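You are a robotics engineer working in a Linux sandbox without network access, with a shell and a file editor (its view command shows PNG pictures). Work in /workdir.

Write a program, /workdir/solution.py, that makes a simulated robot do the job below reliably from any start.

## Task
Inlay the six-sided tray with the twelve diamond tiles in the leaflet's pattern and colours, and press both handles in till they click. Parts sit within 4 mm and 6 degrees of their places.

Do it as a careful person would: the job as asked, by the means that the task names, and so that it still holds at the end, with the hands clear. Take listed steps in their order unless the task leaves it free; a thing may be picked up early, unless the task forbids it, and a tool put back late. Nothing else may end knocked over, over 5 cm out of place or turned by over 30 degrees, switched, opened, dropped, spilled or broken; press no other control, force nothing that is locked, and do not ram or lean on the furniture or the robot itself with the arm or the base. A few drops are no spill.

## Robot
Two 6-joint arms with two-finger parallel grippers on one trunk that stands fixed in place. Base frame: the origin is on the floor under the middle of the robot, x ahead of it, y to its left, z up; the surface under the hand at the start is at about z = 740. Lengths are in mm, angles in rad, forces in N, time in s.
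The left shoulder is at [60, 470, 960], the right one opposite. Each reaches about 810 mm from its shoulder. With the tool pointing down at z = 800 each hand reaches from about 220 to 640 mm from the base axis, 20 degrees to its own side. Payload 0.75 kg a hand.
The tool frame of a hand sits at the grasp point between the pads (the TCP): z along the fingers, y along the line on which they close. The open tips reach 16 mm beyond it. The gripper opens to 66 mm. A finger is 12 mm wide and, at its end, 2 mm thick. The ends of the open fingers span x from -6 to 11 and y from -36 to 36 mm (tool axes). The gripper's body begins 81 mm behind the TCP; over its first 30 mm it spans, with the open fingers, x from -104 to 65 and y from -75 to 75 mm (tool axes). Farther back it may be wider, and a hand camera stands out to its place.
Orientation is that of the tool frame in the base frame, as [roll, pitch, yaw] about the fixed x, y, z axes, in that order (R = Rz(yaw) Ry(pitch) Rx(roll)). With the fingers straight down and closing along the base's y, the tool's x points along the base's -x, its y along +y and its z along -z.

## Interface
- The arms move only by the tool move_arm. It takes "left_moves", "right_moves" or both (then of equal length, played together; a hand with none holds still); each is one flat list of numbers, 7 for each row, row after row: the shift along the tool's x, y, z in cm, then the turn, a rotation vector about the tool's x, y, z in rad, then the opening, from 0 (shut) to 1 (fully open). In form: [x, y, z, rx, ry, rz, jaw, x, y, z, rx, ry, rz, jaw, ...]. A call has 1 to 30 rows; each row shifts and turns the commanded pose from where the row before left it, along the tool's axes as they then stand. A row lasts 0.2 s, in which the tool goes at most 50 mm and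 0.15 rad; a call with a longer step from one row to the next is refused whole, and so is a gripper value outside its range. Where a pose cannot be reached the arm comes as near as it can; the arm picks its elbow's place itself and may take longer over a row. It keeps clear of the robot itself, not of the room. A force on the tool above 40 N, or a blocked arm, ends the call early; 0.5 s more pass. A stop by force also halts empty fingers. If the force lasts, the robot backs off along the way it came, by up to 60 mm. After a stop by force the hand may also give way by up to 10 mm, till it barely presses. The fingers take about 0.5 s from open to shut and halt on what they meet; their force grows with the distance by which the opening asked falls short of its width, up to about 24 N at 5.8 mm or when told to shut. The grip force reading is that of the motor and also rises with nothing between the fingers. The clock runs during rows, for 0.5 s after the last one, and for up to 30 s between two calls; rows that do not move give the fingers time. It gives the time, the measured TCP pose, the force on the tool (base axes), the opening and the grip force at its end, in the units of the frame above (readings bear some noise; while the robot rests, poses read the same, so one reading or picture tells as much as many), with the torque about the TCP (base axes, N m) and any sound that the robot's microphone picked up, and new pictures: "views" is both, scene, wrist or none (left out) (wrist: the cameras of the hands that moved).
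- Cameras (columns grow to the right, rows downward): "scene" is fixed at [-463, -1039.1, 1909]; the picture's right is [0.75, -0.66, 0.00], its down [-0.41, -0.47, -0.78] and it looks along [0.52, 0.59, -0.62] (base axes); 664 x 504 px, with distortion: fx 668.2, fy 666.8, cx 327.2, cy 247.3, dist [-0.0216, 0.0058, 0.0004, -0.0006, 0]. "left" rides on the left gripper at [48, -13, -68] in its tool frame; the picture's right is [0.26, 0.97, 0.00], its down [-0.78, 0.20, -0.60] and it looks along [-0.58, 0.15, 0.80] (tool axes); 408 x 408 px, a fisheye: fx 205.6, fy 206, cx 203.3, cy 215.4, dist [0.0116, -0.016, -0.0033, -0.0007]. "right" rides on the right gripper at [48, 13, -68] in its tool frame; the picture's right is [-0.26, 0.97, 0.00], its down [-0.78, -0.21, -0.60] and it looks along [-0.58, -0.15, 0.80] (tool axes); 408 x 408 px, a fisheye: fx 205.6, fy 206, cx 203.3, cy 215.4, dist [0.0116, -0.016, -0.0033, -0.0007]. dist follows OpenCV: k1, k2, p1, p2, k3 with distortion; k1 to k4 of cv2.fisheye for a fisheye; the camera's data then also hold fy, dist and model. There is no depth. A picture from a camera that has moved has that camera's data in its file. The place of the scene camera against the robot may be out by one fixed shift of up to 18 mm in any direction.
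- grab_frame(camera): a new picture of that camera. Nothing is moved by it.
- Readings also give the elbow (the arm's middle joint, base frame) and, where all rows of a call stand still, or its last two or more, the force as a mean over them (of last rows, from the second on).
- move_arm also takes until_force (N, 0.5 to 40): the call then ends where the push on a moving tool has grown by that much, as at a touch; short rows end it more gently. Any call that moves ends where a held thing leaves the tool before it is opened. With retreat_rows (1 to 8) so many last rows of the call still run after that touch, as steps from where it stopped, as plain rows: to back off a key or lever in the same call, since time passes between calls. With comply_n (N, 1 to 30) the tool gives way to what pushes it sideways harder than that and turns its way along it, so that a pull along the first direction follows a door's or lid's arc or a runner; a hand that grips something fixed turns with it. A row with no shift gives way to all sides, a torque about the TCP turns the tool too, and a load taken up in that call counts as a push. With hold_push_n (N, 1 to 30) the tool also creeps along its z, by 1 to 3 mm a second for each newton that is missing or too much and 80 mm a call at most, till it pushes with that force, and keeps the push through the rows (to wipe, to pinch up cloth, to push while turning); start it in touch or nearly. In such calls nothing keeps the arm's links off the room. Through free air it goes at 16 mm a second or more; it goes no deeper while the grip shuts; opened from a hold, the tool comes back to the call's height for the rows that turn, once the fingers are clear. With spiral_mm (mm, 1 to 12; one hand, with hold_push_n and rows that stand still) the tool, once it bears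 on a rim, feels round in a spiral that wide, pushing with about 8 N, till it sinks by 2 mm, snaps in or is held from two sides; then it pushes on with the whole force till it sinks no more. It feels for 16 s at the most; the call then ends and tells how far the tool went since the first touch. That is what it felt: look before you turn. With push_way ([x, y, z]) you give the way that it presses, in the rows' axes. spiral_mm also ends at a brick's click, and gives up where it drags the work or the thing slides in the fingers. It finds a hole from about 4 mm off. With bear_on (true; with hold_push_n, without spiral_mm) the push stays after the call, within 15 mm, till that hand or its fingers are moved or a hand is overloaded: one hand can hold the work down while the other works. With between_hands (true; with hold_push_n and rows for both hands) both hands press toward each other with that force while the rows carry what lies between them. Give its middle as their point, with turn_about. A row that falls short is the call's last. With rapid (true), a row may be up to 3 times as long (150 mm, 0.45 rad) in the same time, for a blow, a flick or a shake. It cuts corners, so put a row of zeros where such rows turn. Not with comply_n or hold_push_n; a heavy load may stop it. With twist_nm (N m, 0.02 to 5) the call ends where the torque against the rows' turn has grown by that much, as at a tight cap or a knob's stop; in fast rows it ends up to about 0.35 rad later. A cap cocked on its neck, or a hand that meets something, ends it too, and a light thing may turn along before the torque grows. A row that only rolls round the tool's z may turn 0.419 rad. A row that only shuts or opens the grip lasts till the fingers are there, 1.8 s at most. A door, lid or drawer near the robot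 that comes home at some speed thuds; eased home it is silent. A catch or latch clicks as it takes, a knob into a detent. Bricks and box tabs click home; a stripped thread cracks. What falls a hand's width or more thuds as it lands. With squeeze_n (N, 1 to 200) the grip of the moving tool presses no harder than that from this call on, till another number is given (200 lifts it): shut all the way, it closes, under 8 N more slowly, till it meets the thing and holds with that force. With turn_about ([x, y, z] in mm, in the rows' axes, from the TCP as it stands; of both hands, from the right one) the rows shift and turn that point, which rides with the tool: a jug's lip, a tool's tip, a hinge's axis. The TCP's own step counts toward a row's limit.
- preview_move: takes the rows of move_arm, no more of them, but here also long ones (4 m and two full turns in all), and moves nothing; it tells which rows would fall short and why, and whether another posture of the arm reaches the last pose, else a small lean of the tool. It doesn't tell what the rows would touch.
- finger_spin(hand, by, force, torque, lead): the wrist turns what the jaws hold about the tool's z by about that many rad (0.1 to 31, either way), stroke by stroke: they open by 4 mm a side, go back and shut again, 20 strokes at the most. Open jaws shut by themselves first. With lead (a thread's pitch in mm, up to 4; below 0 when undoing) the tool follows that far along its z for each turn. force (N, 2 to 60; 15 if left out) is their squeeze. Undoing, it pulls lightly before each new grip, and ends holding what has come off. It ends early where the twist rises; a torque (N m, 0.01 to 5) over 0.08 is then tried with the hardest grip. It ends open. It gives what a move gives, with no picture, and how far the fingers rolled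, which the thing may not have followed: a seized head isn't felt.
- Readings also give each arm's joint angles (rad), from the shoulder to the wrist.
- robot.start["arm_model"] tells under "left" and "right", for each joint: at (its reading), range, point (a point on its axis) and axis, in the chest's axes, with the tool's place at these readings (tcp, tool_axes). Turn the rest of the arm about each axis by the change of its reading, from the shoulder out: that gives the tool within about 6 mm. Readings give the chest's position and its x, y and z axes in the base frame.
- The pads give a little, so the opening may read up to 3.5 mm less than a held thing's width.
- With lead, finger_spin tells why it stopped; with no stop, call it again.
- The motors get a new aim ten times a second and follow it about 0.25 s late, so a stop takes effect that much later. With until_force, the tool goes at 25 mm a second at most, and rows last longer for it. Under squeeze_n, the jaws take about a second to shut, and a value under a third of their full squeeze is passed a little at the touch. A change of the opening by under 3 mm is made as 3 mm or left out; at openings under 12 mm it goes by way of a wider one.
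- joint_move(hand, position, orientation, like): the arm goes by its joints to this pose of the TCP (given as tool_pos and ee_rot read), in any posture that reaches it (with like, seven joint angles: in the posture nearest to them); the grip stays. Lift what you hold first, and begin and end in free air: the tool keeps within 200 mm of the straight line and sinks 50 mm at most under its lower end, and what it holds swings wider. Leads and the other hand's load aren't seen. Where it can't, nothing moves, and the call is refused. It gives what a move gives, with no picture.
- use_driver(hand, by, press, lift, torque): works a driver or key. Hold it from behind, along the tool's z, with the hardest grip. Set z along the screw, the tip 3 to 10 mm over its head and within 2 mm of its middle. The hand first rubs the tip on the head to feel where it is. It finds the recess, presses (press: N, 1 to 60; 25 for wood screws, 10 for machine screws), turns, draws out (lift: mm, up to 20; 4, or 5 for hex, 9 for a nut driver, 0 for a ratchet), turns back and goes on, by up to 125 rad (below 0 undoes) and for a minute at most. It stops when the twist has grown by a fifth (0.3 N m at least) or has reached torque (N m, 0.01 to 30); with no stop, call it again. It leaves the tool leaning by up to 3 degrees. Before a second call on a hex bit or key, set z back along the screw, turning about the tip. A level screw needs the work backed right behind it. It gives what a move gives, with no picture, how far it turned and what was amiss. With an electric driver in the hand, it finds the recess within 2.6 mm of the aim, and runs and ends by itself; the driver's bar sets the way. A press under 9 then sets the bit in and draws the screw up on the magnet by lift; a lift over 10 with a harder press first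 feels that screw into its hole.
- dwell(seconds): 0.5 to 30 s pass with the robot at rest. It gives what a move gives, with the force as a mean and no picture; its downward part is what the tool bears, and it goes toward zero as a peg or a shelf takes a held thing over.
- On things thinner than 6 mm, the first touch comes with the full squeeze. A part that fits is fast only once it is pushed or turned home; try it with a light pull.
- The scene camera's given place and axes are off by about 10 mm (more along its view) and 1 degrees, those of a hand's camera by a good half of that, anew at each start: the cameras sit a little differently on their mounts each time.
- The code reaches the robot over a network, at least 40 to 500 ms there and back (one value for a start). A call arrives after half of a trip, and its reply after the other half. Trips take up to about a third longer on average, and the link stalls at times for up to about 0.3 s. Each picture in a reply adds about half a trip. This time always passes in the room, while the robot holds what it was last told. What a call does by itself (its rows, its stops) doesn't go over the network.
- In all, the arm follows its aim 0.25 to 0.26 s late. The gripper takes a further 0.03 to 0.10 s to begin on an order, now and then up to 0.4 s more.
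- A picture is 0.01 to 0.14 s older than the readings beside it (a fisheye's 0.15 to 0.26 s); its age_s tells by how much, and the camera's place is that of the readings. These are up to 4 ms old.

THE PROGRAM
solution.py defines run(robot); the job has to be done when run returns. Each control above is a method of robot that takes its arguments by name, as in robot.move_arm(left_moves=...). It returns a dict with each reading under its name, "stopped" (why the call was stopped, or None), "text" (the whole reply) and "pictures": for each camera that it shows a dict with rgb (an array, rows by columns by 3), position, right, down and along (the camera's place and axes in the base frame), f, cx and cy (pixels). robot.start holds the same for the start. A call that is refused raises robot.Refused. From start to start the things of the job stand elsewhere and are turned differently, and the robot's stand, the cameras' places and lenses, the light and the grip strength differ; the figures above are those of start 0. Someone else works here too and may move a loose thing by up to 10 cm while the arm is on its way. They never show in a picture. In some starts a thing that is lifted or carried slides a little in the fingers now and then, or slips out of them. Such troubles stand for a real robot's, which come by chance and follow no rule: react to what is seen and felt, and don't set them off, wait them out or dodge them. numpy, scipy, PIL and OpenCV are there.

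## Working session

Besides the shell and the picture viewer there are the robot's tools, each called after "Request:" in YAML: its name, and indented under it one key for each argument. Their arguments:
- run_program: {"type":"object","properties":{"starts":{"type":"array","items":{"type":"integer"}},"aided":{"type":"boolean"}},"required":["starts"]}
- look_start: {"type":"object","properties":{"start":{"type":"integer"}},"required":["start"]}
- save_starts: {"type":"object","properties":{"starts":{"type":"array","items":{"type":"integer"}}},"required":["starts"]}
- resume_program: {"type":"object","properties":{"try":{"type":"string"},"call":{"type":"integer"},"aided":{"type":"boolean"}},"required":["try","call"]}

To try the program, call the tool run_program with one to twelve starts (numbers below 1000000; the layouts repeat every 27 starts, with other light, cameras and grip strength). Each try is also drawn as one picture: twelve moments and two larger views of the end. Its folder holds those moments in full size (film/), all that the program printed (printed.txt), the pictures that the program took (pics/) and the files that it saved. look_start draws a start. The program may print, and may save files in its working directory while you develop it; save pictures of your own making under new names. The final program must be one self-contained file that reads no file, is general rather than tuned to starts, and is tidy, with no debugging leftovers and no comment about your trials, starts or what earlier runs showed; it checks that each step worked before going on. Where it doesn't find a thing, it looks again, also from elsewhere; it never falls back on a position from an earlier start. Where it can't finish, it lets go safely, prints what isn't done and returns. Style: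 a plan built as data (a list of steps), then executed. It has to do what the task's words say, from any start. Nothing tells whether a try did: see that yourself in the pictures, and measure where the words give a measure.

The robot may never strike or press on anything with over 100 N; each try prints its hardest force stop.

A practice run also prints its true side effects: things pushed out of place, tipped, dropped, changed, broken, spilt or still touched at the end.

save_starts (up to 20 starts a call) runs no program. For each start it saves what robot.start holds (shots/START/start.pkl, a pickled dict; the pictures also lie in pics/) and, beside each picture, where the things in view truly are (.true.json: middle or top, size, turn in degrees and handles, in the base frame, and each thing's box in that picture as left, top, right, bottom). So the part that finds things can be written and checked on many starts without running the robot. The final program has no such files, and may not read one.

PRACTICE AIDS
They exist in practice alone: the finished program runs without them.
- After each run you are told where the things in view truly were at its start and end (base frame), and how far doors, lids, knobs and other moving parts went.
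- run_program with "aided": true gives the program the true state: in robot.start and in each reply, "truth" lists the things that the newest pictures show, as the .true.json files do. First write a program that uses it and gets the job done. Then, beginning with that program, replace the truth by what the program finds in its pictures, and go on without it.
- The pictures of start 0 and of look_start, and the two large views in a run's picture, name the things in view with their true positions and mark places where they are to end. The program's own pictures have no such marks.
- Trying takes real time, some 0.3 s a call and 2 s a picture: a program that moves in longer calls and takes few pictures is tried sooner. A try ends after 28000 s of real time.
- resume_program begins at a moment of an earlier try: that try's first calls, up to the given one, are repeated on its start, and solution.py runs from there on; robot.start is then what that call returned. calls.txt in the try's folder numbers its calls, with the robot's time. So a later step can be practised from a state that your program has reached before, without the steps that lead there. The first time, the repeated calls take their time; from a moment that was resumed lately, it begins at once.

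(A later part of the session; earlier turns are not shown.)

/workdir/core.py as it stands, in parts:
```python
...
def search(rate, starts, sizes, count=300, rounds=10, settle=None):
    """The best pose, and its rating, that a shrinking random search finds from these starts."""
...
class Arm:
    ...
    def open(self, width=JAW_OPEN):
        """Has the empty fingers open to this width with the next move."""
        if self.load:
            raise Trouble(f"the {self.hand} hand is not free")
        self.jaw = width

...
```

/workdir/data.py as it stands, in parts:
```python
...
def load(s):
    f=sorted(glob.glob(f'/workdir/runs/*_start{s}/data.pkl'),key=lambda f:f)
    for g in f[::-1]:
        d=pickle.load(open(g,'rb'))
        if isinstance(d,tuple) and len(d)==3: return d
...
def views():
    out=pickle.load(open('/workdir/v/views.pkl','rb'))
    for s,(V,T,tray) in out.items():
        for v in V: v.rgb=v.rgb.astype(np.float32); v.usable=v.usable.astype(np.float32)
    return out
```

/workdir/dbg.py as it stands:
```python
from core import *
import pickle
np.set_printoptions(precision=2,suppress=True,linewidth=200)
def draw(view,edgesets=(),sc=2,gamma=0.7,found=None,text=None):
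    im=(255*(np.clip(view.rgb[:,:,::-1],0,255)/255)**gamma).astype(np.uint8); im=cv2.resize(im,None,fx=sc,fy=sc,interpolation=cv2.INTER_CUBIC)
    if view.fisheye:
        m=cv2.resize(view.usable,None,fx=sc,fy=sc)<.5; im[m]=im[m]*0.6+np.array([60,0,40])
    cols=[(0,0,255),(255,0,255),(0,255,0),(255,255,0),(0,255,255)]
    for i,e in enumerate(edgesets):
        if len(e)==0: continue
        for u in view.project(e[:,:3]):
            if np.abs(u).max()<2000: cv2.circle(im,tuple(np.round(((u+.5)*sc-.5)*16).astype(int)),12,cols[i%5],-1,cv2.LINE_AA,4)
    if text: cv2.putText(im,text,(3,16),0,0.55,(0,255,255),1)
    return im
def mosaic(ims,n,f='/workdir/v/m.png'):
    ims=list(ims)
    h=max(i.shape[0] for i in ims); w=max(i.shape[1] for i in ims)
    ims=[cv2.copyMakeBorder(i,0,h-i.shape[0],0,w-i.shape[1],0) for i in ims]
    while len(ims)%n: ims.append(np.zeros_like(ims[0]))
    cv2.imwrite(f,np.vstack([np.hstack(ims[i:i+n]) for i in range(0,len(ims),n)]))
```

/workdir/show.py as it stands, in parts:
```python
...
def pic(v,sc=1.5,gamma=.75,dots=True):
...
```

```bash
cd /workdir && cat runs/028_start4/printed.txt | head -30; grep -n -E '^[0-9]+ +(>|!|<) (lay_tile|fit_handle|fetch|start_peg|press_home|survey|return_board|draw_board|clear_away)' runs/028_start4/log.txt | cut -c1-200 | tail -75
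```

```text
find the tiles and the handles: not found: blue tile
lay the tile at 120 degrees: the tray cannot be made out
lay the tile at 30 degrees: the green tile cannot be made out in the fingers
lay the tile at 90 degrees: a blue tile does not lie as it did
look over the laid tiles: not found: cream tile
lay the tile at 90 degrees: no cream part could be taken up
press the right handle in: the tray cannot be made out
press the right handle in: the tray cannot be made out
press the right handle in: the tray cannot be made out
press the right handle in: the tray cannot be made out
press the right handle in: the tray cannot be made out
empty the hands: a move was stopped: stopped in row 10 (left hand): the held thing left the tool; the commanded pose is now the measured one
press the right handle in: a move was stopped: stopped in row 18 (right hand): the held thing left the tool; the commanded pose is now the measured one
put the board back: a move was stopped: stopped in row 11 (right hand): the arm was blocked (hand on something outside); the commanded pose is now the measured one
put the board back: a move was stopped: stopped in row 21 (left hand): the force on the tool passed its limit at 40 N (the readings are from after the stop); the commanded pose is now the measured one
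DONE []
1379:2987 > fit_handle  right
1380:2987  > fetch 
1381:2987   > clear_away  []
1382:2987   < clear_away  = False 
1392:3012  < fetch  = <1.99 brass(341.0,266.6,761.8 y1.2 t88.9) L w12/24 c0.37 tool-tilt32 ->(482.4,-94.5,809.2 y0.4 t0.0)> 
1393:3012  > start_peg  <1.99 brass(341.0,266.6,761.8 y1.2 t88.9) L w12/24 c0.37 tool-tilt32 ->(482.4,-94.5,809.2 y0.4 t0.0)> -1.00
1395:3021  ! start_peg Trouble('the tray cannot be made out')
1396:3021 ! fit_handle Trouble('the tray cannot be made out')
1405:3053 > survey 
1435:3126  > survey 
1450:3186 > fit_handle  right
1451:3186  > fetch 
1452:3186   > clear_away  [green(522.0,55.9,777.3 y28.6 t6.9)]
1454:3186   < clear_away  = False 
1464:3213  < fetch  = <2.54 brass(338.3,269.5,761.7 y150.4 t89.2) L w12/24 c0.37 tool-tilt42 ->(482.5,-94.3,809.2 y0.4 t0.0)> 
1465:3213  > start_peg  <2.54 brass(338.3,269.5,761.7 y150.4 t89.2) L w12/24 c0.37 tool-tilt42 ->(482.5,-94.3,809.2 y0.4 t0.0)> -1.00
1470:3232  ! start_peg Trouble('the tray cannot be made out')
1471:3232 ! fit_handle Trouble('the tray cannot be made out')
1485:3259 > survey 
1516:3327 > fit_handle  right
1517:3327  > fetch 
1518:3327   > clear_away  []
1519:3327   < clear_away  = False 
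1529:3347  < fetch  = <2.59 brass(338.4,269.9,762.6 y-16.5 t89.9) L w12/24 c0.37 tool-tilt31 ->(482.4,-94.3,809.2 y0.4 t0.0)> 
1530:3347  > start_peg  <2.59 brass(338.4,269.9,762.6 y-16.5 t89.9) L w12/24 c0.37 tool-tilt31 ->(482.4,-94.3,809.2 y0.4 t0.0)> -1.00
1532:3354  ! start_peg Trouble('the tray cannot be made out')
1533:3354 ! fit_handle Trouble('the tray cannot be made out')
1542:3376 > survey 
1566:3427 > fit_handle  right
1567:3427  > fetch 
1568:3427   > clear_away  []
1569:3427   < clear_away  = False 
1579:3451  < fetch  = <1.38 brass(341.2,288.1,762.2 y-0.2 t89.6) L w12/24 c0.25 tool-tilt40 ->(482.4,-94.2,809.2 y0.4 t0.0)> 
1580:3451  > start_peg  <1.38 brass(341.2,288.1,762.2 y-0.2 t89.6) L w12/24 c0.25 tool-tilt40 ->(482.4,-94.2,809.2 y0.4 t0.0)> -1.00
1588:3465  ! start_peg Trouble('the tray cannot be made out')
1589:3465 ! fit_handle Trouble('the tray cannot be made out')
1599:3482 > survey 
1630:3558  > survey 
1645:3624 > fit_handle  right
1646:3624  > fetch 
1647:3624   > clear_away  []
1648:3624   < clear_away  = False 
1667:3665   > clear_away  []
1668:3665   < clear_away  = False 
1679:3684  < fetch  = <0.59 brass(344.3,-191.7,761.8 y-150.7 t89.6) R w12/24 c0.05 tool-tilt30 ->(482.3,-94.1,809.2 y-179.6 t0.0)> [4.5s]
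1680:3684  > start_peg  <0.59 brass(344.3,-191.7,761.8 y-150.7 t89.6) R w12/24 c0.05 tool-tilt30 ->(482.3,-94.1,809.2 y-179.6 t0.0)> -1.00
1682:3689  ! start_peg Trouble('a move was stopped: stopped in row 18 (right hand): the held thing left the tool; the commanded pose is now the measured one')
1683:3689 ! fit_handle Trouble('a move was stopped: stopped in row 18 (right hand): the held thing left the tool; the commanded pose is now the measured one')
1689:3702 > survey 
1719:3777 > fit_handle  right
1720:3777  > fetch 
1721:3777   > clear_away  []
1722:3777   < clear_away  = False 
1732:3804  < fetch  = <1.08 brass(340.8,-91.1,762.1 y-164.5 t89.9) R w12/24 c0.25 tool-tilt20 ->(482.3,-94.2,809.2 y-179.6 t0.0)> 
1733:3804  > start_peg  <1.08 brass(340.8,-91.1,762.1 y-164.5 t89.9) R w12/24 c0.25 tool-tilt20 ->(482.3,-94.2,809.2 y-179.6 t0.0)> -1.00
1755:3876  > press_home  -1.00
1780:3912 > lay_tile  60
1781:3912 > lay_tile  -60
1782:3912 > lay_tile  180
1783:3912 > lay_tile  0
1784:3912 > lay_tile  120
1785:3912 > lay_tile  -120
1786:3912 > lay_tile  30
1787:3912 > lay_tile  -30
1788:3912 > lay_tile  90
1789:3912 > lay_tile  -90
1790:3912 > lay_tile  150
1791:3912 > lay_tile  -150
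1792:3912 > return_board 
1810:3970 ! return_board Trouble('a move was stopped: stopped in row 11 (right hand): the arm was blocked (hand on something outside); the commanded pose is now the measured one')
1817:3987 > survey 
1846:4052 > return_board 
1864:4114 ! return_board Trouble('a move was stopped: stopped in row 21 (left hand): the force on the tool passed its limit at 40 N (the readings are from after the stop); the commanded pose is now th
1871:4132 > survey 
1892:4179 > return_board 
```

```bash
cd /workdir && cat > show_old.py <<'E'
import sys,pickle
from show import *
V=pickle.load(open('/workdir/runs/'+sys.argv[1]+'/views.pkl','rb')); ns=[int(x) for x in sys.argv[2].split(',')]; sc=float(sys.argv[3]) if len(sys.argv)>3 else 1.25
mosaic([pic(V[n],sc,dots=len(sys.argv)<5) for n in ns],min(len(ns),int(1640/408/sc)))
E
python show_old.py 028_start4 359,374,401,419 1.0; sed -n 1379,1396p runs/028_start4/log.txt | cut -c1-220
```

```text
2987 > fit_handle  right
2987  > fetch 
2987   > clear_away  []
2987   < clear_away  = False 
2987   > pick  <1.99 brass(341.0,268.4,760.6 y0.2 t88.8) L w12/24 c0.37 tool-tilt33 ->(482.4,-94.5,809.2 y0.4 t0.0)>
2998     refind view372 brass(340.8,266.7,762.3 y0.9 t89.4) True (181, 196) [-0.2 -1.8  1.7] [-0.6  0.4  0.7]
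3001     refind view373 brass(341.0,266.6,761.8 y1.2 t88.9) True (125, 151) [ 0.2 -0.1 -0.5] [ 0.5 -0.2  0.3]
3003     go L (338.5,255.6,780.0 y176.0 t32.4) miss [-0.3 -0.6 -0.7] [ 0.1 -0.   0. ] F [0.7, -0.2, 1.3]
3005     go L (338.4,259.7,775.3 y176.0 t32.4) miss [ 0.4  0.  -0.8] [ 0.  -0.1  0.2] F [0.5, -1.9, 2.2]
3006    < set_jaw L 16.00 = 16.00 
3008     go L (338.4,259.7,770.6 y176.0 t32.4) miss [ 0.5  0.4 -3.5] [ 0.1 -0.2  0.1] F [-3.4, 2.0, 9.9]
3009    < set_jaw L 0 = 11.80 
3012   < pick  = True 
3012  < fetch  = <1.99 brass(341.0,266.6,761.8 y1.2 t88.9) L w12/24 c0.37 tool-tilt32 ->(482.4,-94.5,809.2 y0.4 t0.0)> 
3012  > start_peg  <1.99 brass(341.0,266.6,761.8 y1.2 t88.9) L w12/24 c0.37 tool-tilt32 ->(482.4,-94.5,809.2 y0.4 t0.0)> -1.00
3021    grip view374 shift(tool) [-0.   0.4  1.6] turn [ 4.  -0.1 -0.7] [(92, 111)] w 11.8
3021  ! start_peg Trouble('the tray cannot be made out')
3021 ! fit_handle Trouble('the tray cannot be made out')
```

View /workdir/v/m.png

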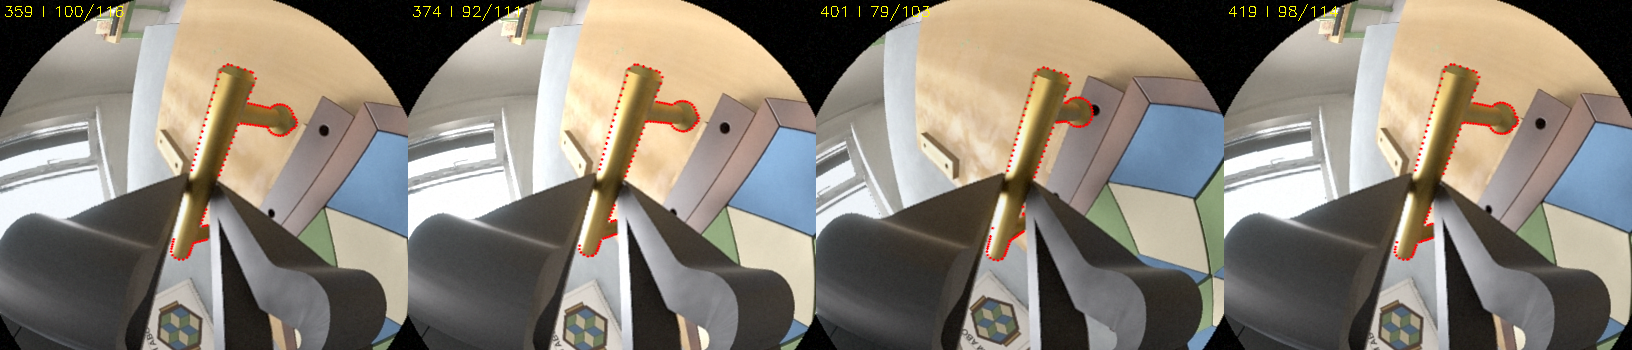

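```bash
cd /workdir && awk '$1>=1090 && $1<=1330' runs/028_start4/log.txt | cut -c1-190 | grep -v set_jaw | head -120
```

```text
1090    grip view143 shift(tool) [0.1 0.2 0.1] turn [ 0.6 -0.7  0. ] [(58, 59)] w 46.7
1090    tray view143 85 105 [ 0.1 -0.   0.2] [ 0.03 -0.03  0.02]
1090 SINK 5.9 of 5.4 [-0.4 -0.2] [-0.8 -0.5 -0.1]
1092    go R (439.3,-42.2,792.7 y-179.6 t4.0) miss [ 0.1 -0.   0.8] [ 0.   0.3 -0.1] F [5.4, 7.3, 0.2] push [-1. -2.  0.]
1094    go R (439.3,-42.2,793.1 y-179.6 t4.0) miss [0.5 0.2 0.9] [ 0.1  0.1 -0. ] F [-4.3, -0.6, 0.4] push [ 0. -2.  0.]
1095    go R (439.3,-42.2,793.2 y-179.6 t4.0) miss [ 0.7  0.6 -1.3] [ 0.2 -0.3  0.1] F [-2.3, -1.5, -1.3] push [-2. -1.  0.]
1097    go R (438.6,-42.9,794.4 y-179.7 t3.7) miss [-0.  0. -0.] [-0.  0.  0.] F [-0.4, -0.9, -0.8]
1103    tray view144 135 139 [-1.4 -1.1 -0. ] [-0.12  0.1   0.04]
1103    refind view144 blue(442.0,-40.2,775.2 y150.7 t0.9) True (72, 72) [1.4 2.3 0.2] [-0.9 -0.2  0. ]
1103 CHECKPOINT lay_tile30 call 433
1103 > lay_tile  30
1103  > set_tile  30
1103   > fetch 
1103    > clear_away  []
1103    < clear_away  = False 
1103    > pick  <0.73 green(355.4,423.3,767.0 y81.8 t0.0) L w48/60 c0.13 tool-tilt20 ->(524.4,56.8,783.0 y-149.3 t0.0)>
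1112      refind view145 green(355.8,422.3,767.8 y81.2 t0.3) True (69, 72) [ 0.4 -1.1  0.8] [-0.2  0.1 -0.6]
1116      refind view146 green(355.7,422.6,768.4 y80.6 t0.9) True (68, 72) [-0.2  0.3  0.6] [ 1.1 -0.3 -0.6]
1118      go L (359.2,426.6,787.1 y50.7 t19.3) miss [0.4 0.1 0.4] [ 0.2 -0.3 -0.1] F [-0.4, 0.5, 1.3]
1120      go L (359.1,426.7,779.1 y50.7 t19.3) miss [-0.2  0.   0.4] [ 0.2  0.1 -0. ] F [0.1, 0.7, 0.7]
1124    < pick  = True 
1124   < fetch  = <0.73 green(355.7,422.6,768.4 y80.6 t0.9) L w48/60 c0.13 tool-tilt19 ->(524.4,56.8,783.0 y-149.3 t0.0)> 
1124 ROOM 2.0 [-3.  -2.1]
1140    grip view147 shift(tool) [5.4 0.1 3.4] turn [ 4.5 -1.9 -0.9] [(36, 58), (55, 61), (54, 61), (56, 61), (55, 61), (55, 61), (55, 61), (55, 61), (54, 61), (40, 61), (55, 61), (54, 62), 
1140    tray view147 84 90 [-1.1 -0.6  0.8] [-0.14  0.07 -0.05]
1144    go L (520.4,53.3,813.7 y179.5 t18.8) miss [ 1.4 -0.8  1.4] [-0.2 -0.3  0.2] F [-4.0, 4.5, 0.1]
1145    grip view148 shift(tool) [-0.  -0.   0.5] turn [-0.  -0.8 -0.3] [(52, 61)] w 46.7
1145    tray view148 68 72 [-0.3 -0.3  0.2] [ 0.02  0.11 -0.02]
1147    go L (520.5,53.3,806.2 y179.3 t18.0) miss [1.3 0.3 1.3] [ 0.  -0.3 -0.2] F [-4.9, 5.8, 0.4]
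1150    go L (520.5,53.3,793.3 y179.3 t18.0) miss [0.5 0.7 0.4] [-0.  -0.2  0.1] F [-0.5, 0.0, 2.7]
1151  ! set_tile Trouble('the green tile cannot be made out in the fingers')
1151 ! lay_tile Trouble('the green tile cannot be made out in the fingers')
1153 > put_down  L
1153  < relay  = <0.13 green(520.5,55.5,796.8 y-149.3 t0.7) L w47/55.7 c0.00 tool-tilt19 ->(339.9,250.3,767.0 y-59.3 t0.0)> 
1163   go L (341.2,249.3,786.2 y-90.7 t18.0) miss [ 0.6 -0.   1.2] [-0.2 -0.2  0.2] F [-0.6, -0.7, 1.0]
1166 > find_tray  L
1176  < spot_tray  = [(479.1,31.5,751.2 y1.7 t2.9) 0.72] 
1176   tray view150 245 266 [-2.3 -0.8 -0.2] [ 0.11 -0.06  0.03]
1176 < find_tray  = view150 
1176 > survey 
1181   tray view151 72 79 [ 0.8 -0.1  0.2] [-0.02 -0.05  0.03]
1191   tray view153 247 261 [ 0.6  0.8 -0.5] [ 0.14 -0.01  0.08]
1199   tray view154 89 96 [ 1.2 -0.3 -0.2] [-0.05 -0.03 -0.09]
1208   tray view156 218 225 [ 0.5 -0.4 -0. ] [-0.07 -0.05 -0.12]
1208  > study  brass(460.7,30.7,755.0 y0.7 t0.0) [580.7, 418.7, 765.0] [view151 view152 view153 view154 view155 view156]
1218   < locate  = fit(567.6,405.0,772.4 y-110.5 t83.9) 177/206 
1218  < study  = True 
1218  > study  brass(460.7,30.7,755.0 y0.7 t0.0) [328.7, -40.3, 765.0] [view151 view152 view153 view154 view155 view156]
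1224    tray view159 171 179 [ 0.2 -0.1 -0. ] [ 0.03  0.1  -0.03]
1227    tray view160 179 187 [ 0.2 -0.1 -0. ] [-0.01 -0.06  0.04]
1227   < locate  = fit(330.1,-70.6,760.6 y-74.0 t86.6) 180/206 [1.0s]
1227  < study  = True [1.3s]
1227 > review_inlay 
1240   tray view161 199 213 [-0.2 -0.1  0.5] [ 0.08  0.   -0.06]
1240   refind view161 blue(522.2,104.4,774.7 y150.8 t0.4) True (72, 72) [ 0.2  0.4 -0.1] [0.2 0.1 0.6]
1240   refind view161 green(524.1,-41.2,773.8 y28.7 t1.1) True (64, 64) [ 0.7 -0.6 -1. ] [-0.5  0.4  0. ]
1240   refind view161 cream(564.9,31.8,776.0 y90.7 t1.1) True (67, 69) [ 0.1 -0.2  0.3] [0.2 0.6 0. ]
1240   refind view161 cream(396.5,28.7,775.1 y-88.6 t0.3) True (72, 72) [-0.3 -1.3  0.1] [ 0.2 -0.5  0.7]
1240   refind view161 blue(440.4,-41.8,774.6 y151.1 t0.3) True (47, 49) [ 0.1 -0.5 -0.6] [0.6 0.1 0.4]
1240   refind view161 green(438.2,103.1,775.0 y-149.1 t1.1) True (72, 72) [ 0.3 -0.6  0.8] [0.6 0.7 0.4]
1240 > lay_tile  30
1240  > set_tile  30
1240   > fetch 
1240    > clear_away  []
1240    < clear_away  = False 
1240    > pick  <0.88 green(337.4,252.7,767.0 y120.6 t0.0) L w48/60 c0.17 tool-tilt15 ->(522.7,55.8,783.0 y30.7 t0.0)>
1245      refind view162 green(338.1,253.6,767.1 y120.5 t0.7) True (71, 72) [0.7 0.9 0.1] [ 0.7 -0.2 -0.1]
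1248      refind view163 green(337.8,253.0,767.2 y120.4 t1.0) True (72, 72) [-0.3 -0.6  0.1] [-0.2 -0.6 -0. ]
1250      go L (337.5,248.8,785.9 y90.7 t15.5) miss [-0.7  0.2 -0.4] [-0.1  0.1  0. ] F [1.4, -1.0, 1.0]
1252      go L (337.6,248.8,777.9 y90.7 t15.5) miss [-0.2  0.  -0.3] [-0.1  0.1  0. ] F [1.4, 0.3, 1.3]
1256    < pick  = True 
1256   < fetch  = <0.88 green(337.8,253.0,767.2 y120.4 t1.0) L w48/60 c0.17 tool-tilt16 ->(522.7,55.8,783.0 y30.7 t0.0)> 
1256 ROOM 2.2 [-2.7 -1.6]
1263    grip view164 shift(tool) [0.4 0.6 0.1] turn [0.4 0.1 0. ] [(56, 59)] w 46.7
1263    tray view164 184 204 [-0.2  0.5 -0.1] [-0.08  0.05  0.01]
1265    go L (515.8,54.6,809.6 y0.9 t15.0) miss [ 0.5 -3.   6.7] [-0.4 -0.5 -0.3] F [0.9, -1.2, 1.3]
1266    grip view165 shift(tool) [ 0.4 -0.1 -0.3] turn [ 0.3 -0.3  0.1] [(59, 59)] w 46.7
1266    tray view165 134 155 [-0.2 -0.4  0.4] [-0.03 -0.01 -0.  ]
1268    go L (515.4,54.5,801.2 y1.0 t15.3) miss [ 0.1 -0.4  1.1] [-0.1 -0.2 -0.2] F [3.3, -3.6, -0.9]
1270    go L (515.4,54.5,791.7 y1.0 t15.3) miss [ 0.2 -1.  -1.6] [-0.2 -0.   0.1] F [-0.9, 0.6, 1.2]
1271    grip view166 shift(tool) [ 0.1 -0.1 -0.1] turn [-0.1 -0.2 -0.2] [(58, 59)] w 46.7
1271    tray view166 127 146 [0.  0.3 0.1] [ 0.04 -0.01  0.03]
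1271 SINK 4.6 of 4.9 [-0.3  1. ] [0.  0.3 0.1]
1273    go L (518.7,56.6,791.8 y0.8 t15.5) miss [-8.1 -3.3 -5.5] [ 0.4  0.9 -0.4] F [1.3, -2.5, 1.3] push [2. 1. 0.]
1275    go L (518.7,56.6,791.4 y0.8 t15.5) miss [-11.7  -8.1  -5.9] [-0.   1.2 -0.7] F [1.2, -0.4, 5.2] push [2. 1. 0.]
1277    go L (530.4,64.7,797.3 y1.5 t16.7) miss [ 0.3 -0.3 -0.2] [-0.1 -0.1 -0. ] F [-0.8, 1.1, 0.7]
1283    tray view167 190 203 [ 0.2  0.3 -0.1] [-0.06  0.03  0.03]
1283    refind view167 blue(522.2,104.6,774.7 y150.8 t0.4) False (30, 53) [0. 0. 0.] [0. 0. 0.]
1283    refind view167 cream(565.7,31.7,775.3 y90.5 t0.7) True (55, 72) [ 0.9 -0.3 -0.7] [-0.8 -0.2 -0.3]
1283    refind view167 green(528.1,60.3,772.0 y31.9 t1.7) True (36, 38) [ 4.7  3.8 -3. ] [ 1.1 -1.4  1.2]
1283  > shove  green(528.1,60.3,772.0 y31.9 t1.7) 30
1283  > shove  green(528.1,60.3,772.0 y31.9 t1.7) 30
1283  > shove  green(528.1,60.3,772.0 y31.9 t1.7) 30
1283  > shove  green(528.1,60.3,772.0 y31.9 t1.7) 30
1283 > lay_tile  -30
1283  > shove  green(528.1,60.3,772.0 y31.9 t1.7) 30
1283  > shove  green(528.1,60.3,772.0 y31.9 t1.7) 30
1283  > shove  green(528.1,60.3,772.0 y31.9 t1.7) 30
1283  > shove  green(528.1,60.3,772.0 y31.9 t1.7) 30
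1283  > set_tile  -30
1283   > fetch 
1283    > clear_away  []
1283    < clear_away  = False 
1283    > pick  <1.62 blue(344.8,-352.5,767.0 y93.3 t0.0) R w48/60 c0.41 tool-tilt35 ->(523.3,7.2,783.0 y-29.3 t0.0)>
1293      refind view168 blue(344.0,-352.4,767.2 y93.4 t1.6) True (72, 72) [-0.9  0.1  0.2] [-0.1 -1.6  0.1]
1297      refind view169 blue(344.0,-352.6,767.1 y93.4 t0.5) True (72, 72) [ 0.  -0.2 -0.1] [0.2 1.1 0. ]
1299      go R (348.9,-360.3,784.6 y-56.3 t34.8) miss [-0.9  1.  -0.2] [ 0.2  0.1 -0. ] F [-2.0, 0.0, 0.6]
1301      go R (349.0,-360.3,776.6 y-56.3 t34.8) miss [-1.3 -0.1  0.3] [-0.1  0.4  0. ] F [1.0, 0.0, 1.1]
1305    < pick  = True 
1305   < fetch  = <1.62 blue(344.0,-352.6,767.1 y93.4 t0.5) R w48/60 c0.41 tool-tilt35 ->(523.3,7.2,783.0 y-29.3 t0.0)> 
1305 ROOM 2.1 [-2.5  2.1]
1326    grip view170 shift(tool) [-0.5 -0.1  0.1] turn [-0.2 -0.5  0.3] [(46, 53)] w 46.7
1326    tray view170 76 93 [0.7 0.  0.3] [-0.01 -0.16  0.  ]
1328    go R (512.0,9.1,806.8 y-178.8 t34.7) miss [ 2.2 -0.1  0.3] [-0.3 -0.5  0.1] F [1.8, 0.9, 0.6]
1330    grip view171 shift(tool) [ 0.3  0.1 -0.5] turn [-0.1  0.1 -0.3] [(53, 53)] w 46.7
1330    tray view171 63 78 [ 0.1 -0.1  0.4] [-0.08 -0.04  0.01]
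```

```bash
cd /workdir && sed -n 1,200p src/e_arm.py
```

```text
# ---------------------------------------------------------------- driving the arms

JOINT_SIGN = {"left": np.array([-1, 1, 1, -1, 1, -1]), "right": np.ones(6)}
CAMERA_MOUNT = {"left": pose((43.5, -12.65, -68.0), rot((-0.5448, -0.4189, 1.2639))),
                "right": pose((43.5, 12.6, -67.5), rot((-0.4491, -0.5835, 1.7592)))}
# A joint rests off its command by its sag under load, and trails it by its friction.
JOINT_SAG = np.array([0, 22, 9, 0, 1.5, 0]) / 1000
JOINT_TRAIL = np.array([4.5, 12, 6, 2, 2.5, 4]) / 1000
JOINT_GIVE = np.array([14, 3.5, 5, 12.5, 11, 30]) / 1e6             # rad for each N mm
JOINT_SLACK = np.array([0.6, 0.8, 1.2, 1.5, 1.5, 3.0]) / 1000       # misses too small to chase
LAG_DOUBT = np.r_[np.array([2, 10, 8, 2, 3, 2]) / 1000, 0.4 * JOINT_TRAIL]      # of the sag and of the trail
SCATTER = np.r_[[0.5] * 3, [0.005] * 3]                             # each move ends so far off its command

# The errors of an arm's readings: of its joints, of the hand on the wrist, of the shoulder's
# place, and a remainder at the hand that holds only near the present posture.
JOINTS, HAND, BASE, LOCAL = (slice(k, k + 6) for k in range(0, 24, 6))
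ERROR_SIZE = np.r_[np.array([1.5, 0.8, 0.8, 3, 2, 2]) * DEG, [1.5] * 3, [0.6 * DEG] * 3,
                   [4] * 3, [1.2 * DEG] * 3, [0.9] * 3, [0.3 * DEG] * 3]
TRAY_GUESS = np.array([520.0, 25.0, BOARD_TOP])
FINGERTIP_OFFSET = np.array([3.8, 0, -0.5, 0, 0, 0])


class Trouble(Exception):
    """A step did not work out."""


class Arm:
    """One arm, steered by its joints so that their friction can be allowed for."""

    def __init__(self, rig, hand, first):
        self.rig, self.hand, self.side = rig, hand, SIDE[hand]
        self.part = slice(first, first + len(ERROR_SIZE))
        self.mount, self.tint = CAMERA_MOUNT[hand], None
        self.lag, self.lag_doubt, self.way = np.r_[JOINT_SAG, JOINT_TRAIL], np.diag(LAG_DOUBT ** 2), np.zeros(6)
        self.load, self.grip = None, None           # what the hand holds, and how
        self.jaw, self.q = JAW_OPEN, self.read_joints()
        self.shunned = []                           # poses at which the present step has met trouble
        self.lose_track()

    def reading(self, name):
        return self.rig.now[f"{self.hand}_{name}"]

    def read_joints(self):
        """The joint readings, sharpened by the reading of the tool's pose."""
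        q = np.array(self.reading("joint angles"))[[0, 1, 3, 4, 5, 6]] * JOINT_SIGN[self.hand]
        read = pose(self.reading("tool_pos"), Rotation.from_euler("xyz", self.reading("ee_rot")).as_matrix())
        scale = 1 / np.r_[[0.25] * 3, [0.0007] * 3]
        J = jacobian(self.hand, q) * scale[:, None]
        return q + np.linalg.solve(J.T @ J + np.eye(6) / 0.0005 ** 2, J.T @ (offset(read, forward(self.hand, q)) * scale))

    def note_readings(self):
        q = self.read_joints()
        self.rig.fade(slice(self.part.start + LOCAL.start, self.part.stop), ERROR_SIZE[LOCAL],
                      math.exp(-np.linalg.norm(q - self.q) / 0.6))
        self.q = q

    def errors(self):
        """The joints' errors, and those of the base and the hand as transforms."""
        x, at = self.rig.state[self.part], pose(shoulder(self.hand))
        return x[JOINTS], nudged(at, x[BASE]) @ inv(at), nudged(np.eye(4), x[HAND] + x[LOCAL] + FINGERTIP_OFFSET)

    def tool(self, q=None):
        """Where the hand truly is at these joint readings."""
        joints, base, hand = self.errors()
        return base @ forward(self.hand, (self.q if q is None else q) + joints) @ hand

    def solver(self):
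        """A function that gives the joint readings at which the hand truly has a pose."""
        joints, base, hand = self.errors()
        base, hand = inv(base), inv(hand)
        return lambda T: inverse(self.hand, base @ T @ hand) - joints

    def error_effect(self, point):
        """The nudge about a point that each of the arm's errors gives to what the hand carries."""
        def about(centre, axes):
            return np.block([[axes, np.cross(axes.T, point - centre).T], [np.zeros((3, 3)), axes]])
        T = self.tool()
        at_hand = about(T[:3, 3], T[:3, :3])
        return np.hstack([jacobian(self.hand, self.q, point), at_hand, about(shoulder(self.hand), np.eye(3)), at_hand])

    def lose_track(self):
        """After a stop the commanded pose can only be guessed."""
        self.command, self.effort, self.synced = forward(self.hand, self.q), np.zeros(6), False

    def sync(self, T):
        """Goes to a pose in free air by a call that makes the commanded pose known."""
        q = self.solver()(T) - self.lag[:6]
        if joint_room(q) < -0.01:
            raise Trouble(f"a pose is beyond the {self.hand} arm's reach")
        self.command, self.effort = forward(self.hand, q), np.zeros(6)
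        self.rig.call("joint_move", hand=self.hand, position=self.command[:3, 3].tolist(),
                      orientation=Rotation.from_matrix(self.command[:3, :3]).as_euler("xyz").tolist(),
                      like=np.insert(q * JOINT_SIGN[self.hand], 2, 0).tolist())
        self.synced = not self.rig.now["stopped"]

    def path_between(self, origin, goal, pace):
        """Postures, one a row, that ease the hand to the goal with its height changing evenly."""
        start, end = forward(self.hand, origin), forward(self.hand, goal)
        length = max(np.linalg.norm(end[:3, 3] - start[:3, 3]), 330 * np.abs(goal - origin).max())
        count, path = math.ceil(1.5 * length / pace) + 1, []
        for t in np.arange(1, count + 1) / count:
            t = t * t * (3 - 2 * t)
            q = origin + t * (goal - origin)
            T = forward(self.hand, q)
            T[2, 3] = start[2, 3] + t * (end[2, 3] - start[2, 3])
            level = inverse(self.hand, T)
            path.append(level if np.abs(level - q).max() < 0.35 else q)
        return path

    def rows_to(self, end):
        """The rows that take the commanded pose to this one, in the steps that the robot accepts."""
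        shift, turn = apart(end, self.command)
        rows, count = [], math.ceil(max(shift / 48, turn * DEG / 0.145, 1))
        for left in range(count, 0, -1):
            step = inv(self.command) @ end
            shift, turn = (step[:3, 3] / left).round(1), (rotvec(step[:3, :3]) / left).round(4)
            rows.append([*(shift / 10), *turn, self.jaw / JAW_OPEN])
            self.command = self.command @ pose(shift, rot(turn))
        return rows

    def rows_along(self, path, effort):
        """The rows that lead the joints through these postures, each pushed by its lag and a growing effort."""
        rows, last, self.way = [], self.q.copy(), np.zeros(6)
        for q, self.effort in zip(path, np.linspace(self.effort, effort, len(path) + 1)[1:]):
            turning = np.abs(q - last) > JOINT_SLACK
            self.way[turning] = np.sign(q - last)[turning]
            last[turning] = q[turning]
            rows += self.rows_to(forward(self.hand, q - self.lag[:6] + self.way * self.lag[6:] + self.effort))
        return rows

    def still_row(self):
        return [0, 0, 0, 0, 0, 0, self.jaw / JAW_OPEN]

    def learn_lag(self, moved):
        """Takes up how far off their commands the joints just driven came to rest."""
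        self.lag_doubt += np.diag(LAG_DOUBT ** 2 * min(0.01 + moved, 1.0) * np.repeat([1, 0.3], 6))
        miss, driven = self.q - inverse(self.hand, self.command), self.way != 0
        scatter = np.linalg.solve(jacobian(self.hand, self.q), np.diag(SCATTER))
        noise = scatter @ scatter.T
        noise = (noise + np.diag(0.3 * noise.diagonal() + 1e-6))[driven][:, driven]
        H = np.c_[np.eye(6), -np.diag(self.way)][driven]
        if np.isfinite(miss).all():
            gain = self.lag_doubt @ H.T @ np.linalg.inv(H @ self.lag_doubt @ H.T + noise)
            self.lag += gain @ (miss[driven] - H @ self.lag)
            self.lag_doubt -= gain @ H @ self.lag_doubt
            self.lag[6:] = np.clip(self.lag[6:], 0.3 * JOINT_TRAIL, 1.8 * JOINT_TRAIL)

    def rows_for(self, T, pace, via=(), push=(0, 0, 0)):
        """The rows that take the hand to a true pose, where its fingertips are to bring the force push to bear."""
        postures = [self.q, *self.solver()(np.array([*via, T]))]
        if joint_room(np.array(postures[1:])).min() < -0.01:
            raise Trouble(f"a pose is beyond the {self.hand} arm's reach")
        path = [q for origin, goal in zip(postures, postures[1:]) for q in self.path_between(origin, goal, pace)]
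        tips = apply(forward(self.hand, path[-1]), TIP * UP)
        return self.rows_along(path, JOINT_GIVE * (np.asarray(push) @ jacobian(self.hand, path[-1], tips)[:3]))

    def go(self, T, pace=30.0, free=True, via=(), push=(0, 0, 0)):
        """Moves the hand to a true pose and tells by what nudge it misses it. Lags are learnt from free moves."""
        origin = self.q
        self.rig.play({self: self.rows_for(T, pace, via, push)})
        if free:
            self.learn_lag(np.linalg.norm(self.q - origin))
        return offset(T, self.tool())

    def shun(self):
        self.shunned.append(self.tool())

    def troubles_near(self, poses):
        """How many of the shunned poses each of these is like."""
        return sum((np.linalg.norm(poses[..., :2, 3] - T[:2, 3], axis=-1) < 45)
                   & ((poses[..., :3, :3] * T[:3, :3]).sum((-1, -2)) > 1 + 2 * math.cos(12 * DEG)) for T in self.shunned)

    def open(self, width=JAW_OPEN):
        """Has the empty fingers open to this width with the next move."""
        if self.load:
            raise Trouble(f"the {self.hand} hand is not free")
        self.jaw = width

    def set_jaw(self, width):
        self.jaw = float(np.clip(width, 0, JAW_OPEN))
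        self.rig.play({self: [self.still_row()]})
        return self.reading("width")

    def look(self):
        """A new picture from the hand's camera, without the parts that the hand takes up."""
        reply = self.rig.play({self: []}, views="wrist")
        view = View(reply["pictures"].get(self.hand) or self.rig.robot.grab_frame(camera=self.hand)["pictures"][self.hand])
        view.arm, view.q, view.width = self, self.q.copy(), self.reading("width")
        self.frame(view)
        return view

    def frame(self, view):
        """Gives a view its pose by what is now known of the arm."""
        view.T = self.tool(view.q) @ self.mount
        self.frame_mask(view)

    def frame_mask(self, view):
        view.usable = view.lit.copy()
        view.usable[345:] = 0
```

```bash
cd /workdir && grep -h CPU runs/02[678]*/log.txt; for r in 12 14 17 8 3; do echo "== $r"; tail -1 runs/028_start$r/log.txt | cut -c1-100; grep -E '^[0-9]+ +!' runs/028_start$r/log.txt | cut -c1-140 | head -8; done; sed -n 200,281p src/e_arm.py
```

```text
== 12
742    tray view116 128 142 [ 0.8  0.6 -0.1] [ 0.03 -0.03 -0.25]
182  ! set_tile Trouble('the green tile cannot be made out in the fingers')
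182 ! lay_tile Trouble('the green tile cannot be made out in the fingers')
297  ! set_tile Trouble("a pose is beyond the left arm's reach")
297 ! lay_tile Trouble("a pose is beyond the left arm's reach")
584 ! lay_tile Trouble('the tile does not lie flat in its slot')
== 14
817    tray view115 96 100 [-0.   1.2  0. ] [-0.04 -0.01 -0.04]
361 ! lay_tile Trouble('the tile does not lie flat in its slot')
532 ! lay_tile Trouble('the tile does not lie flat in its slot')
== 17
725     < relay  = <1.01 green(318.9,216.9,813.0 y78.8 t0.5) L w47/55.8 c0.00 tool-tilt4 ->(336.1,2.
311  ! set_tile Trouble('the cream tile cannot be made out in the fingers')
311 ! lay_tile Trouble('the cream tile cannot be made out in the fingers')
482  ! set_tile Trouble('the tray cannot be made out')
482 ! lay_tile Trouble('the tray cannot be made out')
== 8
683      go L (322.6,-154.9,784.7 y133.7 t34.8) miss [-1.  -0.8  0.6] [-0.3 -0.2  0. ] F [-1.8, 4.9,
== 3
712    tray view84 62 74 [ 0.3 -0.   0. ] [-0.01 -0.03  0.12]
        view.usable[345:] = 0
        for part in both_fingers(FINGER_END, view.width) + both_fingers(FINGER_ROOT, view.width):
            view.cover(part, self.mount)


class Rig:
    """The robot, with a running estimate of its errors and of the tray's place (x, y, yaw)."""

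    def __init__(self, robot):
        self.robot, self.now, self.clicks = robot, robot.start, 0
        sizes = np.r_[np.zeros(3), ERROR_SIZE, ERROR_SIZE]
        self.state, self.doubt = np.zeros(len(sizes)), np.diag(sizes ** 2)
        self.state[:2] = TRAY_GUESS[:2]
        self.arms = [Arm(self, hand, 3 + k * len(ERROR_SIZE)) for k, hand in enumerate(HANDS)]

    def fade(self, part, sizes, keep):
        self.state[part] *= keep
        self.doubt[part, :] *= keep
        self.doubt[:, part] *= keep
        self.doubt[part, part] += np.diag((1 - keep ** 2) * sizes ** 2)

    def call(self, name, **arguments):
        try:
            self.now = getattr(self.robot, name)(**arguments)
        except self.robot.Refused as refusal:
            raise Trouble(f"a move was refused: {refusal}")
        self.clicks += any(line.startswith("heard") and ("snap" in line or "click" in line)
                           for line in self.now["text"].lower().splitlines())
        for arm in self.arms:
            arm.note_readings()
        return self.now

    def play(self, rows, **options):
        """Plays the rows of one arm or both, and a still one; a stop leaves the commanded poses unknown."""
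        count = max(map(len, rows.values())) + 1
        rows = {arm: own + [arm.still_row()] * (count - len(own)) for arm, own in rows.items()}
        for first in range(0, count, 30):
            moves = {f"{arm.hand}_moves": np.ravel(own[first:first + 30]).tolist() for arm, own in rows.items()}
            if self.call("move_arm", **moves, **options)["stopped"]:
                for arm in self.arms:
                    arm.lose_track()
                raise Trouble(f"a move was stopped: {self.now['stopped']}")
        return self.now

    @property
    def tray(self):
        x, y, yaw = self.state[:3]
        return flat_pose(x, y, BOARD_TOP, yaw)

    def unsettle_tray(self, shift, turn):
        self.doubt[:3, :3] += np.diag(np.array([shift, shift, turn * DEG]) ** 2)

    def sighting(self, view):
        """How the tray's pose as a view gives it follows from the state, and how doubtful it is."""
        J = np.zeros((6, len(self.state)))
        J[[0, 1, 5], [0, 1, 2]] = 1
        J[:, view.arm.part] = -view.arm.error_effect(self.tray[:3, 3])
        return J, J @ self.doubt @ J.T + np.linalg.inv(spread(0.15, 0.05))

    def learn_from(self, view, fit):
        """Takes up a fit of the tray that was made with the doubt that sighting gave."""
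        J, doubt = self.sighting(view)
        gain = self.doubt @ J.T @ np.linalg.inv(doubt)
        self.state += gain @ offset(fit.T, self.tray)
        self.doubt -= gain @ (doubt - np.linalg.inv(fit.info)) @ gain.T
        view.arm.frame(view)

    def learn_level(self, view, fit, level):
        """Takes up a fit of a thing if its height and tilt suit this pose of one that lies flat."""
        J = np.zeros((3, len(self.state)))
        J[:, view.arm.part] = -view.arm.error_effect(fit.T[:3, 3])[2:5]
        miss = offset(fit.T, level)[2:5]
        doubt = J @ self.doubt @ J.T + (np.linalg.inv(fit.info) + np.linalg.inv(spread(0.5, 0.3)))[2:5, 2:5]
        if miss @ np.linalg.solve(doubt, miss) > 16:
            return False
        gain, seen = self.doubt @ J.T @ np.linalg.inv(doubt), inv(view.T) @ fit.T
        self.state += gain @ miss
        self.doubt -= gain @ doubt @ gain.T
        view.arm.frame(view)
        fit.T = view.T @ seen
        return True
```

```bash
cd /workdir && echo 14; awk '$1>=290 && $1<=362' runs/028_start14/log.txt | cut -c1-170 | grep -v set_jaw | tail -42; echo 12;  awk '$1>=150 && $1<=183' runs/028_start12/log.txt | cut -c1-230 | grep -v set_jaw | tail -12
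```

```text
14
296    go R (408.5,-23.9,792.3 y-119.5 t4.5) miss [-0.3 -0.5  1. ] [ 0.2  0.1 -0.1] F [7.5, 4.9, 0.0] push [-2. -0.  0.]
297    go R (408.5,-23.9,793.1 y-119.5 t4.5) miss [0.2 0.1 1.6] [-0.1 -0.  -0.1] F [4.8, 5.1, -0.7] push [-2. -1.  0.]
299    go R (408.5,-23.9,793.5 y-119.5 t4.5) miss [ 0.6 -2.2 -0.7] [-0.1  0.1 -0.1] F [3.1, 2.5, -0.5] push [-2.  1.  0.]
300    go R (408.0,-21.6,794.3 y-119.4 t4.7) miss [ 0.4 -0.2 -0.3] [ 0. -0. -0.] F [-2.3, -2.3, 1.0]
307    tray view44 228 232 [-1.3  0.7 -0.1] [-0.03  0.13  0.23]
307    refind view44 cream(411.2,-25.2,775.2 y-87.8 t0.3) True (72, 72) [ 2.6 -1.4  0.2] [-0.3 -0.1  1.6]
307 > lay_tile  0
307  > set_tile  0
307   > fetch 
307    > clear_away  []
307    < clear_away  = False 
307    > pick  <1.49 cream(526.0,-256.7,767.0 y85.8 t0.0) R w48/60 c0.30 tool-tilt30 ->(578.5,-22.0,783.0 y90.6 t0.0)>
312      tray view45 81 100 [-1.2 -0.7 -0.9] [-0.13  0.02  0.12]
312      refind view45 cream(527.3,-254.5,767.4 y85.3 t0.4) True (72, 72) [1.3 2.1 0.4] [-0.4 -0.1 -0.5]
316      refind view46 cream(527.3,-254.4,767.0 y85.6 t0.5) True (72, 72) [-0.   0.1 -0.5] [ 0.3 -0.5  0.3]
318      go R (522.6,-261.0,784.9 y-124.1 t30.2) miss [-1.  -0.4 -0.1] [0.2 0.1 0.1] F [0.1, 0.4, 0.8]
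320      go R (522.7,-261.0,776.9 y-124.1 t30.2) miss [0.9 0.2 0.1] [0.2 0.  0.1] F [0.5, 0.6, 2.2]
325    < pick  = True 
325   < fetch  = <1.49 cream(527.3,-254.4,767.0 y85.6 t0.5) R w48/60 c0.30 tool-tilt30 ->(578.5,-22.0,783.0 y90.6 t0.0)> 
325 ROOM 1.4 [-2. -2.]
330    grip view47 shift(tool) [ 1.   0.8 -0.9] turn [-0.3  0.2  0.6] [(47, 58), (45, 56), (35, 57), (36, 56), (24, 57), (18, 57), (37, 55), (45, 56), (11, 58), (44, 55),
330    tray view47 80 84 [-0.9 -0.3 -0.1] [-0.09  0.11  0.17]
333    go R (572.0,-31.4,808.1 y-118.6 t29.9) miss [-0.   1.3  1.3] [ 0.3 -0.  -0. ] F [1.3, 0.6, 0.5]
334    grip view48 shift(tool) [-0.4  0.2 -0.1] turn [0.2 0.7 0.2] [(52, 57)] w 46.6
334    tray view48 49 53 [-0.1 -0.2  0.2] [-0.03  0.01  0.06]
336    go R (572.0,-31.9,799.7 y-118.4 t30.6) miss [2.6 0.7 6.1] [ 0.5 -0.7 -0. ] F [-5.2, -4.1, 0.3]
338    go R (572.0,-31.9,791.1 y-118.4 t30.6) miss [-0.5  0.3 -2.2] [ 0.  -0.  -0.2] F [-4.7, -3.2, 1.2]
339    grip view49 shift(tool) [ 0.1 -0.  -0. ] turn [-0.3 -0.1 -0.1] [(54, 57)] w 46.6
339 SINK 2.3 of 4.0 [ 0.5 -0.2] [0.2 0.1 0.4]
342    go R (574.8,-29.7,791.0 y-118.6 t30.5) miss [-4.1  0.5 -5.4] [-0.4  0.6  0.4] F [-1.6, -1.5, 0.7] push [2. 0. 0.]
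344    go R (574.8,-29.7,791.0 y-118.6 t30.5) miss [-7.2  2.8 -4.8] [-0.5  1.1  0.8] F [4.2, 1.6, 6.2] push [2. 1. 0.]
346    go R (574.8,-29.7,791.0 y-118.6 t30.5) miss [-6.3  3.7 -5.1] [-0.6  1.   0.6] F [-6.2, -2.8, 1.8] push [ 2. -1.  0.]
348    go R (581.1,-33.4,796.2 y-118.8 t31.5) miss [-2.9  0.7 -3.1] [-0.1 -0.1  0.3] F [-3.9, -2.4, 0.0]
354    tray view50 106 145 [-0.5 -0.2 -0.3] [-0.08 -0.01  0.04]
354    refind view50 cream(579.0,-22.4,775.0 y90.6 t0.0) False (14, 72) [0. 0. 0.] [0. 0. 0.]
354   > study  cream(579.0,-22.4,775.0 y90.6 t0.0) [579.0, -22.4, 775.0]
361     tray view52 137 168 [-0.5 -0.6  0.1] [-0.22  0.02  0.07]
361    < locate  = fit(588.5,-27.8,787.5 y90.1 t0.1) 72/72 
361   < study  = True 
361  < relay  = <0.82 cream(588.5,-27.8,787.5 y90.1 t0.1) R w48/60 c0.41 tool-tilt35 ->(535.8,-242.9,767.0 y120.6 t0.0)> 
361 ! lay_tile Trouble('the tile does not lie flat in its slot')
361 > find_tray  L
12
168    < pick  = True 
168   < fetch  = <1.16 green(441.2,-152.8,766.8 y85.4 t0.5) R w48/60 c0.30 tool-tilt30 ->(540.3,7.1,783.0 y30.5 t0.0)> 
168 ROOM 2.4 [-1.   1.8]
174    grip view30 shift(tool) [-0.8 -0.6 -0.3] turn [ 0.8 -0.2  0.3] [(52, 55)] w 46.7
174    tray view30 100 108 [-0.2  0.5  0.4] [-0.02  0.12  0.18]
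176    go R (536.0,2.5,808.0 y-118.8 t29.8) miss [1.  1.1 2.7] [ 0.5 -0.4  0.1] F [-3.0, -2.8, 1.2]
177    grip view31 shift(tool) [ 0.  -0.  -0.4] turn [ 0.   0.2 -0.3] [(50, 54)] w 46.7
177    tray view31 96 120 [-0.   0.3  0.7] [ 0.11 -0.08  0.01]
179    go R (536.1,2.7,799.7 y-119.1 t30.0) miss [ 0.5  0.2 -0.7] [ 0.1 -0.2  0.1] F [-1.5, -0.4, 1.1]
181    go R (536.1,2.7,791.2 y-119.1 t30.0) miss [-0.  -0.4 -0.8] [-0.1 -0.  -0.1] F [-0.7, -0.2, 1.2]
182  ! set_tile Trouble('the green tile cannot be made out in the fingers')
182 ! lay_tile Trouble('the green tile cannot be made out in the fingers')
```

```bash
cd /workdir && cat > t25.py <<'E'
import re,glob,numpy as np
rows=[]
for f in sorted(glob.glob('runs/02[678]*/log.txt')):
    L=[l for l in open(f)]
    G=[(i,l) for i,l in enumerate(L) if ' go ' in l]
    for k,(i,l) in enumerate(G):
        m=re.search(r'miss \[([^\]]*)\]',l); z=[float(x) for x in m.group(1).split()]
        rows.append(z[2])
        if z[2]>3.8 and 'push' not in l:
            print(f[5:-8],'prev',re.sub(r'\s+',' ',G[k-1][1])[:78]); print('      >>',re.sub(r'\s+',' ',l)[:125]); print('      next',re.sub(r'\s+',' ',G[k+1][1])[:78] if k+1<len(G) else '')
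rows=np.array(rows); print(len(rows),np.percentile(rows,[1,5,25,50,75,95,99]))
E
python t25.py | tail -64; head -c 600 runs/028_start4/calls.txt
```

```text
026_start20 prev 161 go L (537.3,99.9,802.3 y120.0 t14.0) miss [-0.7 -1.1 0.1] [-0.2 -0.1 0. ] 
      >> 164 go L (537.3,99.9,791.2 y120.0 t14.0) miss [ 2. -0.1 4.5] [-0.2 -0.2 -0.1] F [0.8, -0.3, 0.7] 
      next 167 go L (538.8,102.2,793.2 y120.0 t14.4) miss [ 3.3 -0.3 6.7] [-0.3 -0.7 0.1]
026_start20 prev 523 go L (347.5,377.2,777.0 y156.9 t19.6) miss [-0.6 0.3 -0.1] [-0. 0. -0.1] F
      >> 543 go L (531.3,47.3,812.4 y-0.1 t21.8) miss [1.6 0.8 4.2] [-0. -0.2 -0. ] F [3.8, -4.8, -0.9] 
      next 547 go L (531.2,47.3,804.3 y0.0 t22.3) miss [-0.6 1.1 -3.2] [ 0.1 0. -0.1] F [
026_start20 prev 1465 go L (450.5,12.8,786.1 y179.5 t15.6) miss [-0.3 -0.2 2.3] [-0. -0.4 -0.1]
      >> 1470 go L (450.5,20.5,786.1 y179.5 t15.6) miss [1.6 0.6 5.2] [-0.3 -0.4 0.2] F [2.8, -5.0, -1.5] 
      next 1472 go L (450.5,20.5,786.1 y179.5 t15.6) miss [ 0.9 -1.1 5.2] [-0.2 -0.4 0.2]
026_start20 prev 2139 go R (500.0,-105.7,812.4 y2.1 t56.5) miss [-0.8 1.3 -1.5] [-0.4 -0.1 -0. 
      >> 2145 go R (505.1,-141.0,879.8 y1.8 t56.4) miss [ 2.4 -0.3 4.1] [ 0.1 -0.6 -0.2] F [1.5, 0.2, -2.9] 
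      next 2368 go R (492.7,-101.2,832.3 y-90.2 t15.0) miss [ 1.1 -0.8 -3.4] [-0.5 0. -0.
026_start21 prev 889 go L (577.4,99.6,791.4 y120.2 t19.6) miss [-1.5 1.2 -7.9] [0.4 0.4 0.1] F 
      >> 892 go L (577.2,100.0,805.6 y120.1 t19.3) miss [0.2 0.3 4.3] [ 0. -0.2 0.1] F [1.1, -0.3, -2.5] 
      next 894 go L (576.5,100.2,799.6 y120.2 t19.4) miss [ 0.1 0.1 -0.1] [-0.1 -0.2 -0.2
026_start21 prev 904 go L (577.7,100.4,791.5 y120.1 t19.1) miss [-1.3 1.7 -7.3] [0.4 0.3 0. ] F
      >> 907 go L (577.1,100.0,805.5 y120.0 t18.7) miss [ 0.9 -0.9 5.3] [-0.1 -0.3 -0. ] F [2.5, -0.8, -2.5] 
      next 910 go L (576.9,99.0,799.4 y120.1 t18.9) miss [ 0.2 1. -0. ] [-0. -0.2 -0. ] F
1 1.7 s joint_move
2 3.6 s joint_move
3 4.7 s move_arm
4 7.7 s move_arm
5 8.7 s move_arm
6 11.2 s move_arm
7 12.3 s move_arm
8 14.2 s move_arm
9 17.1 s move_arm
10 18.1 s move_arm
11 22.1 s move_arm
12 24.6 s move_arm
13 25.6 s move_arm
14 29.4 s move_arm
15 30.5 s move_arm
16 33.9 s move_arm
17 34.9 s move_arm
18 39.0 s move_arm
19 43.7 s move_arm
20 44.7 s move_arm
21 47.7 s move_arm
22 48.7 s move_arm
23 51.7 s move_arm
24 52.7 s move_arm
25 55.0 s move_arm
26 56.0 s move_arm
27 59.6 s move_arm
28 60.6 s move_arm
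29 63.1 s move_arm
30 64.2 s move_arm
31 67.8 s move_arm
32 68.8 s move_arm
33Traceback (most recent call last):
  File "/workdir/t25.py", line 7, in <module>
    m=re.search(r'miss \[([^\]]*)\]',l); z=[float(x) for x in m.group(1).split()]
                                                              ^^^^^^^
AttributeError: 'NoneType' object has no attribute 'group'
```

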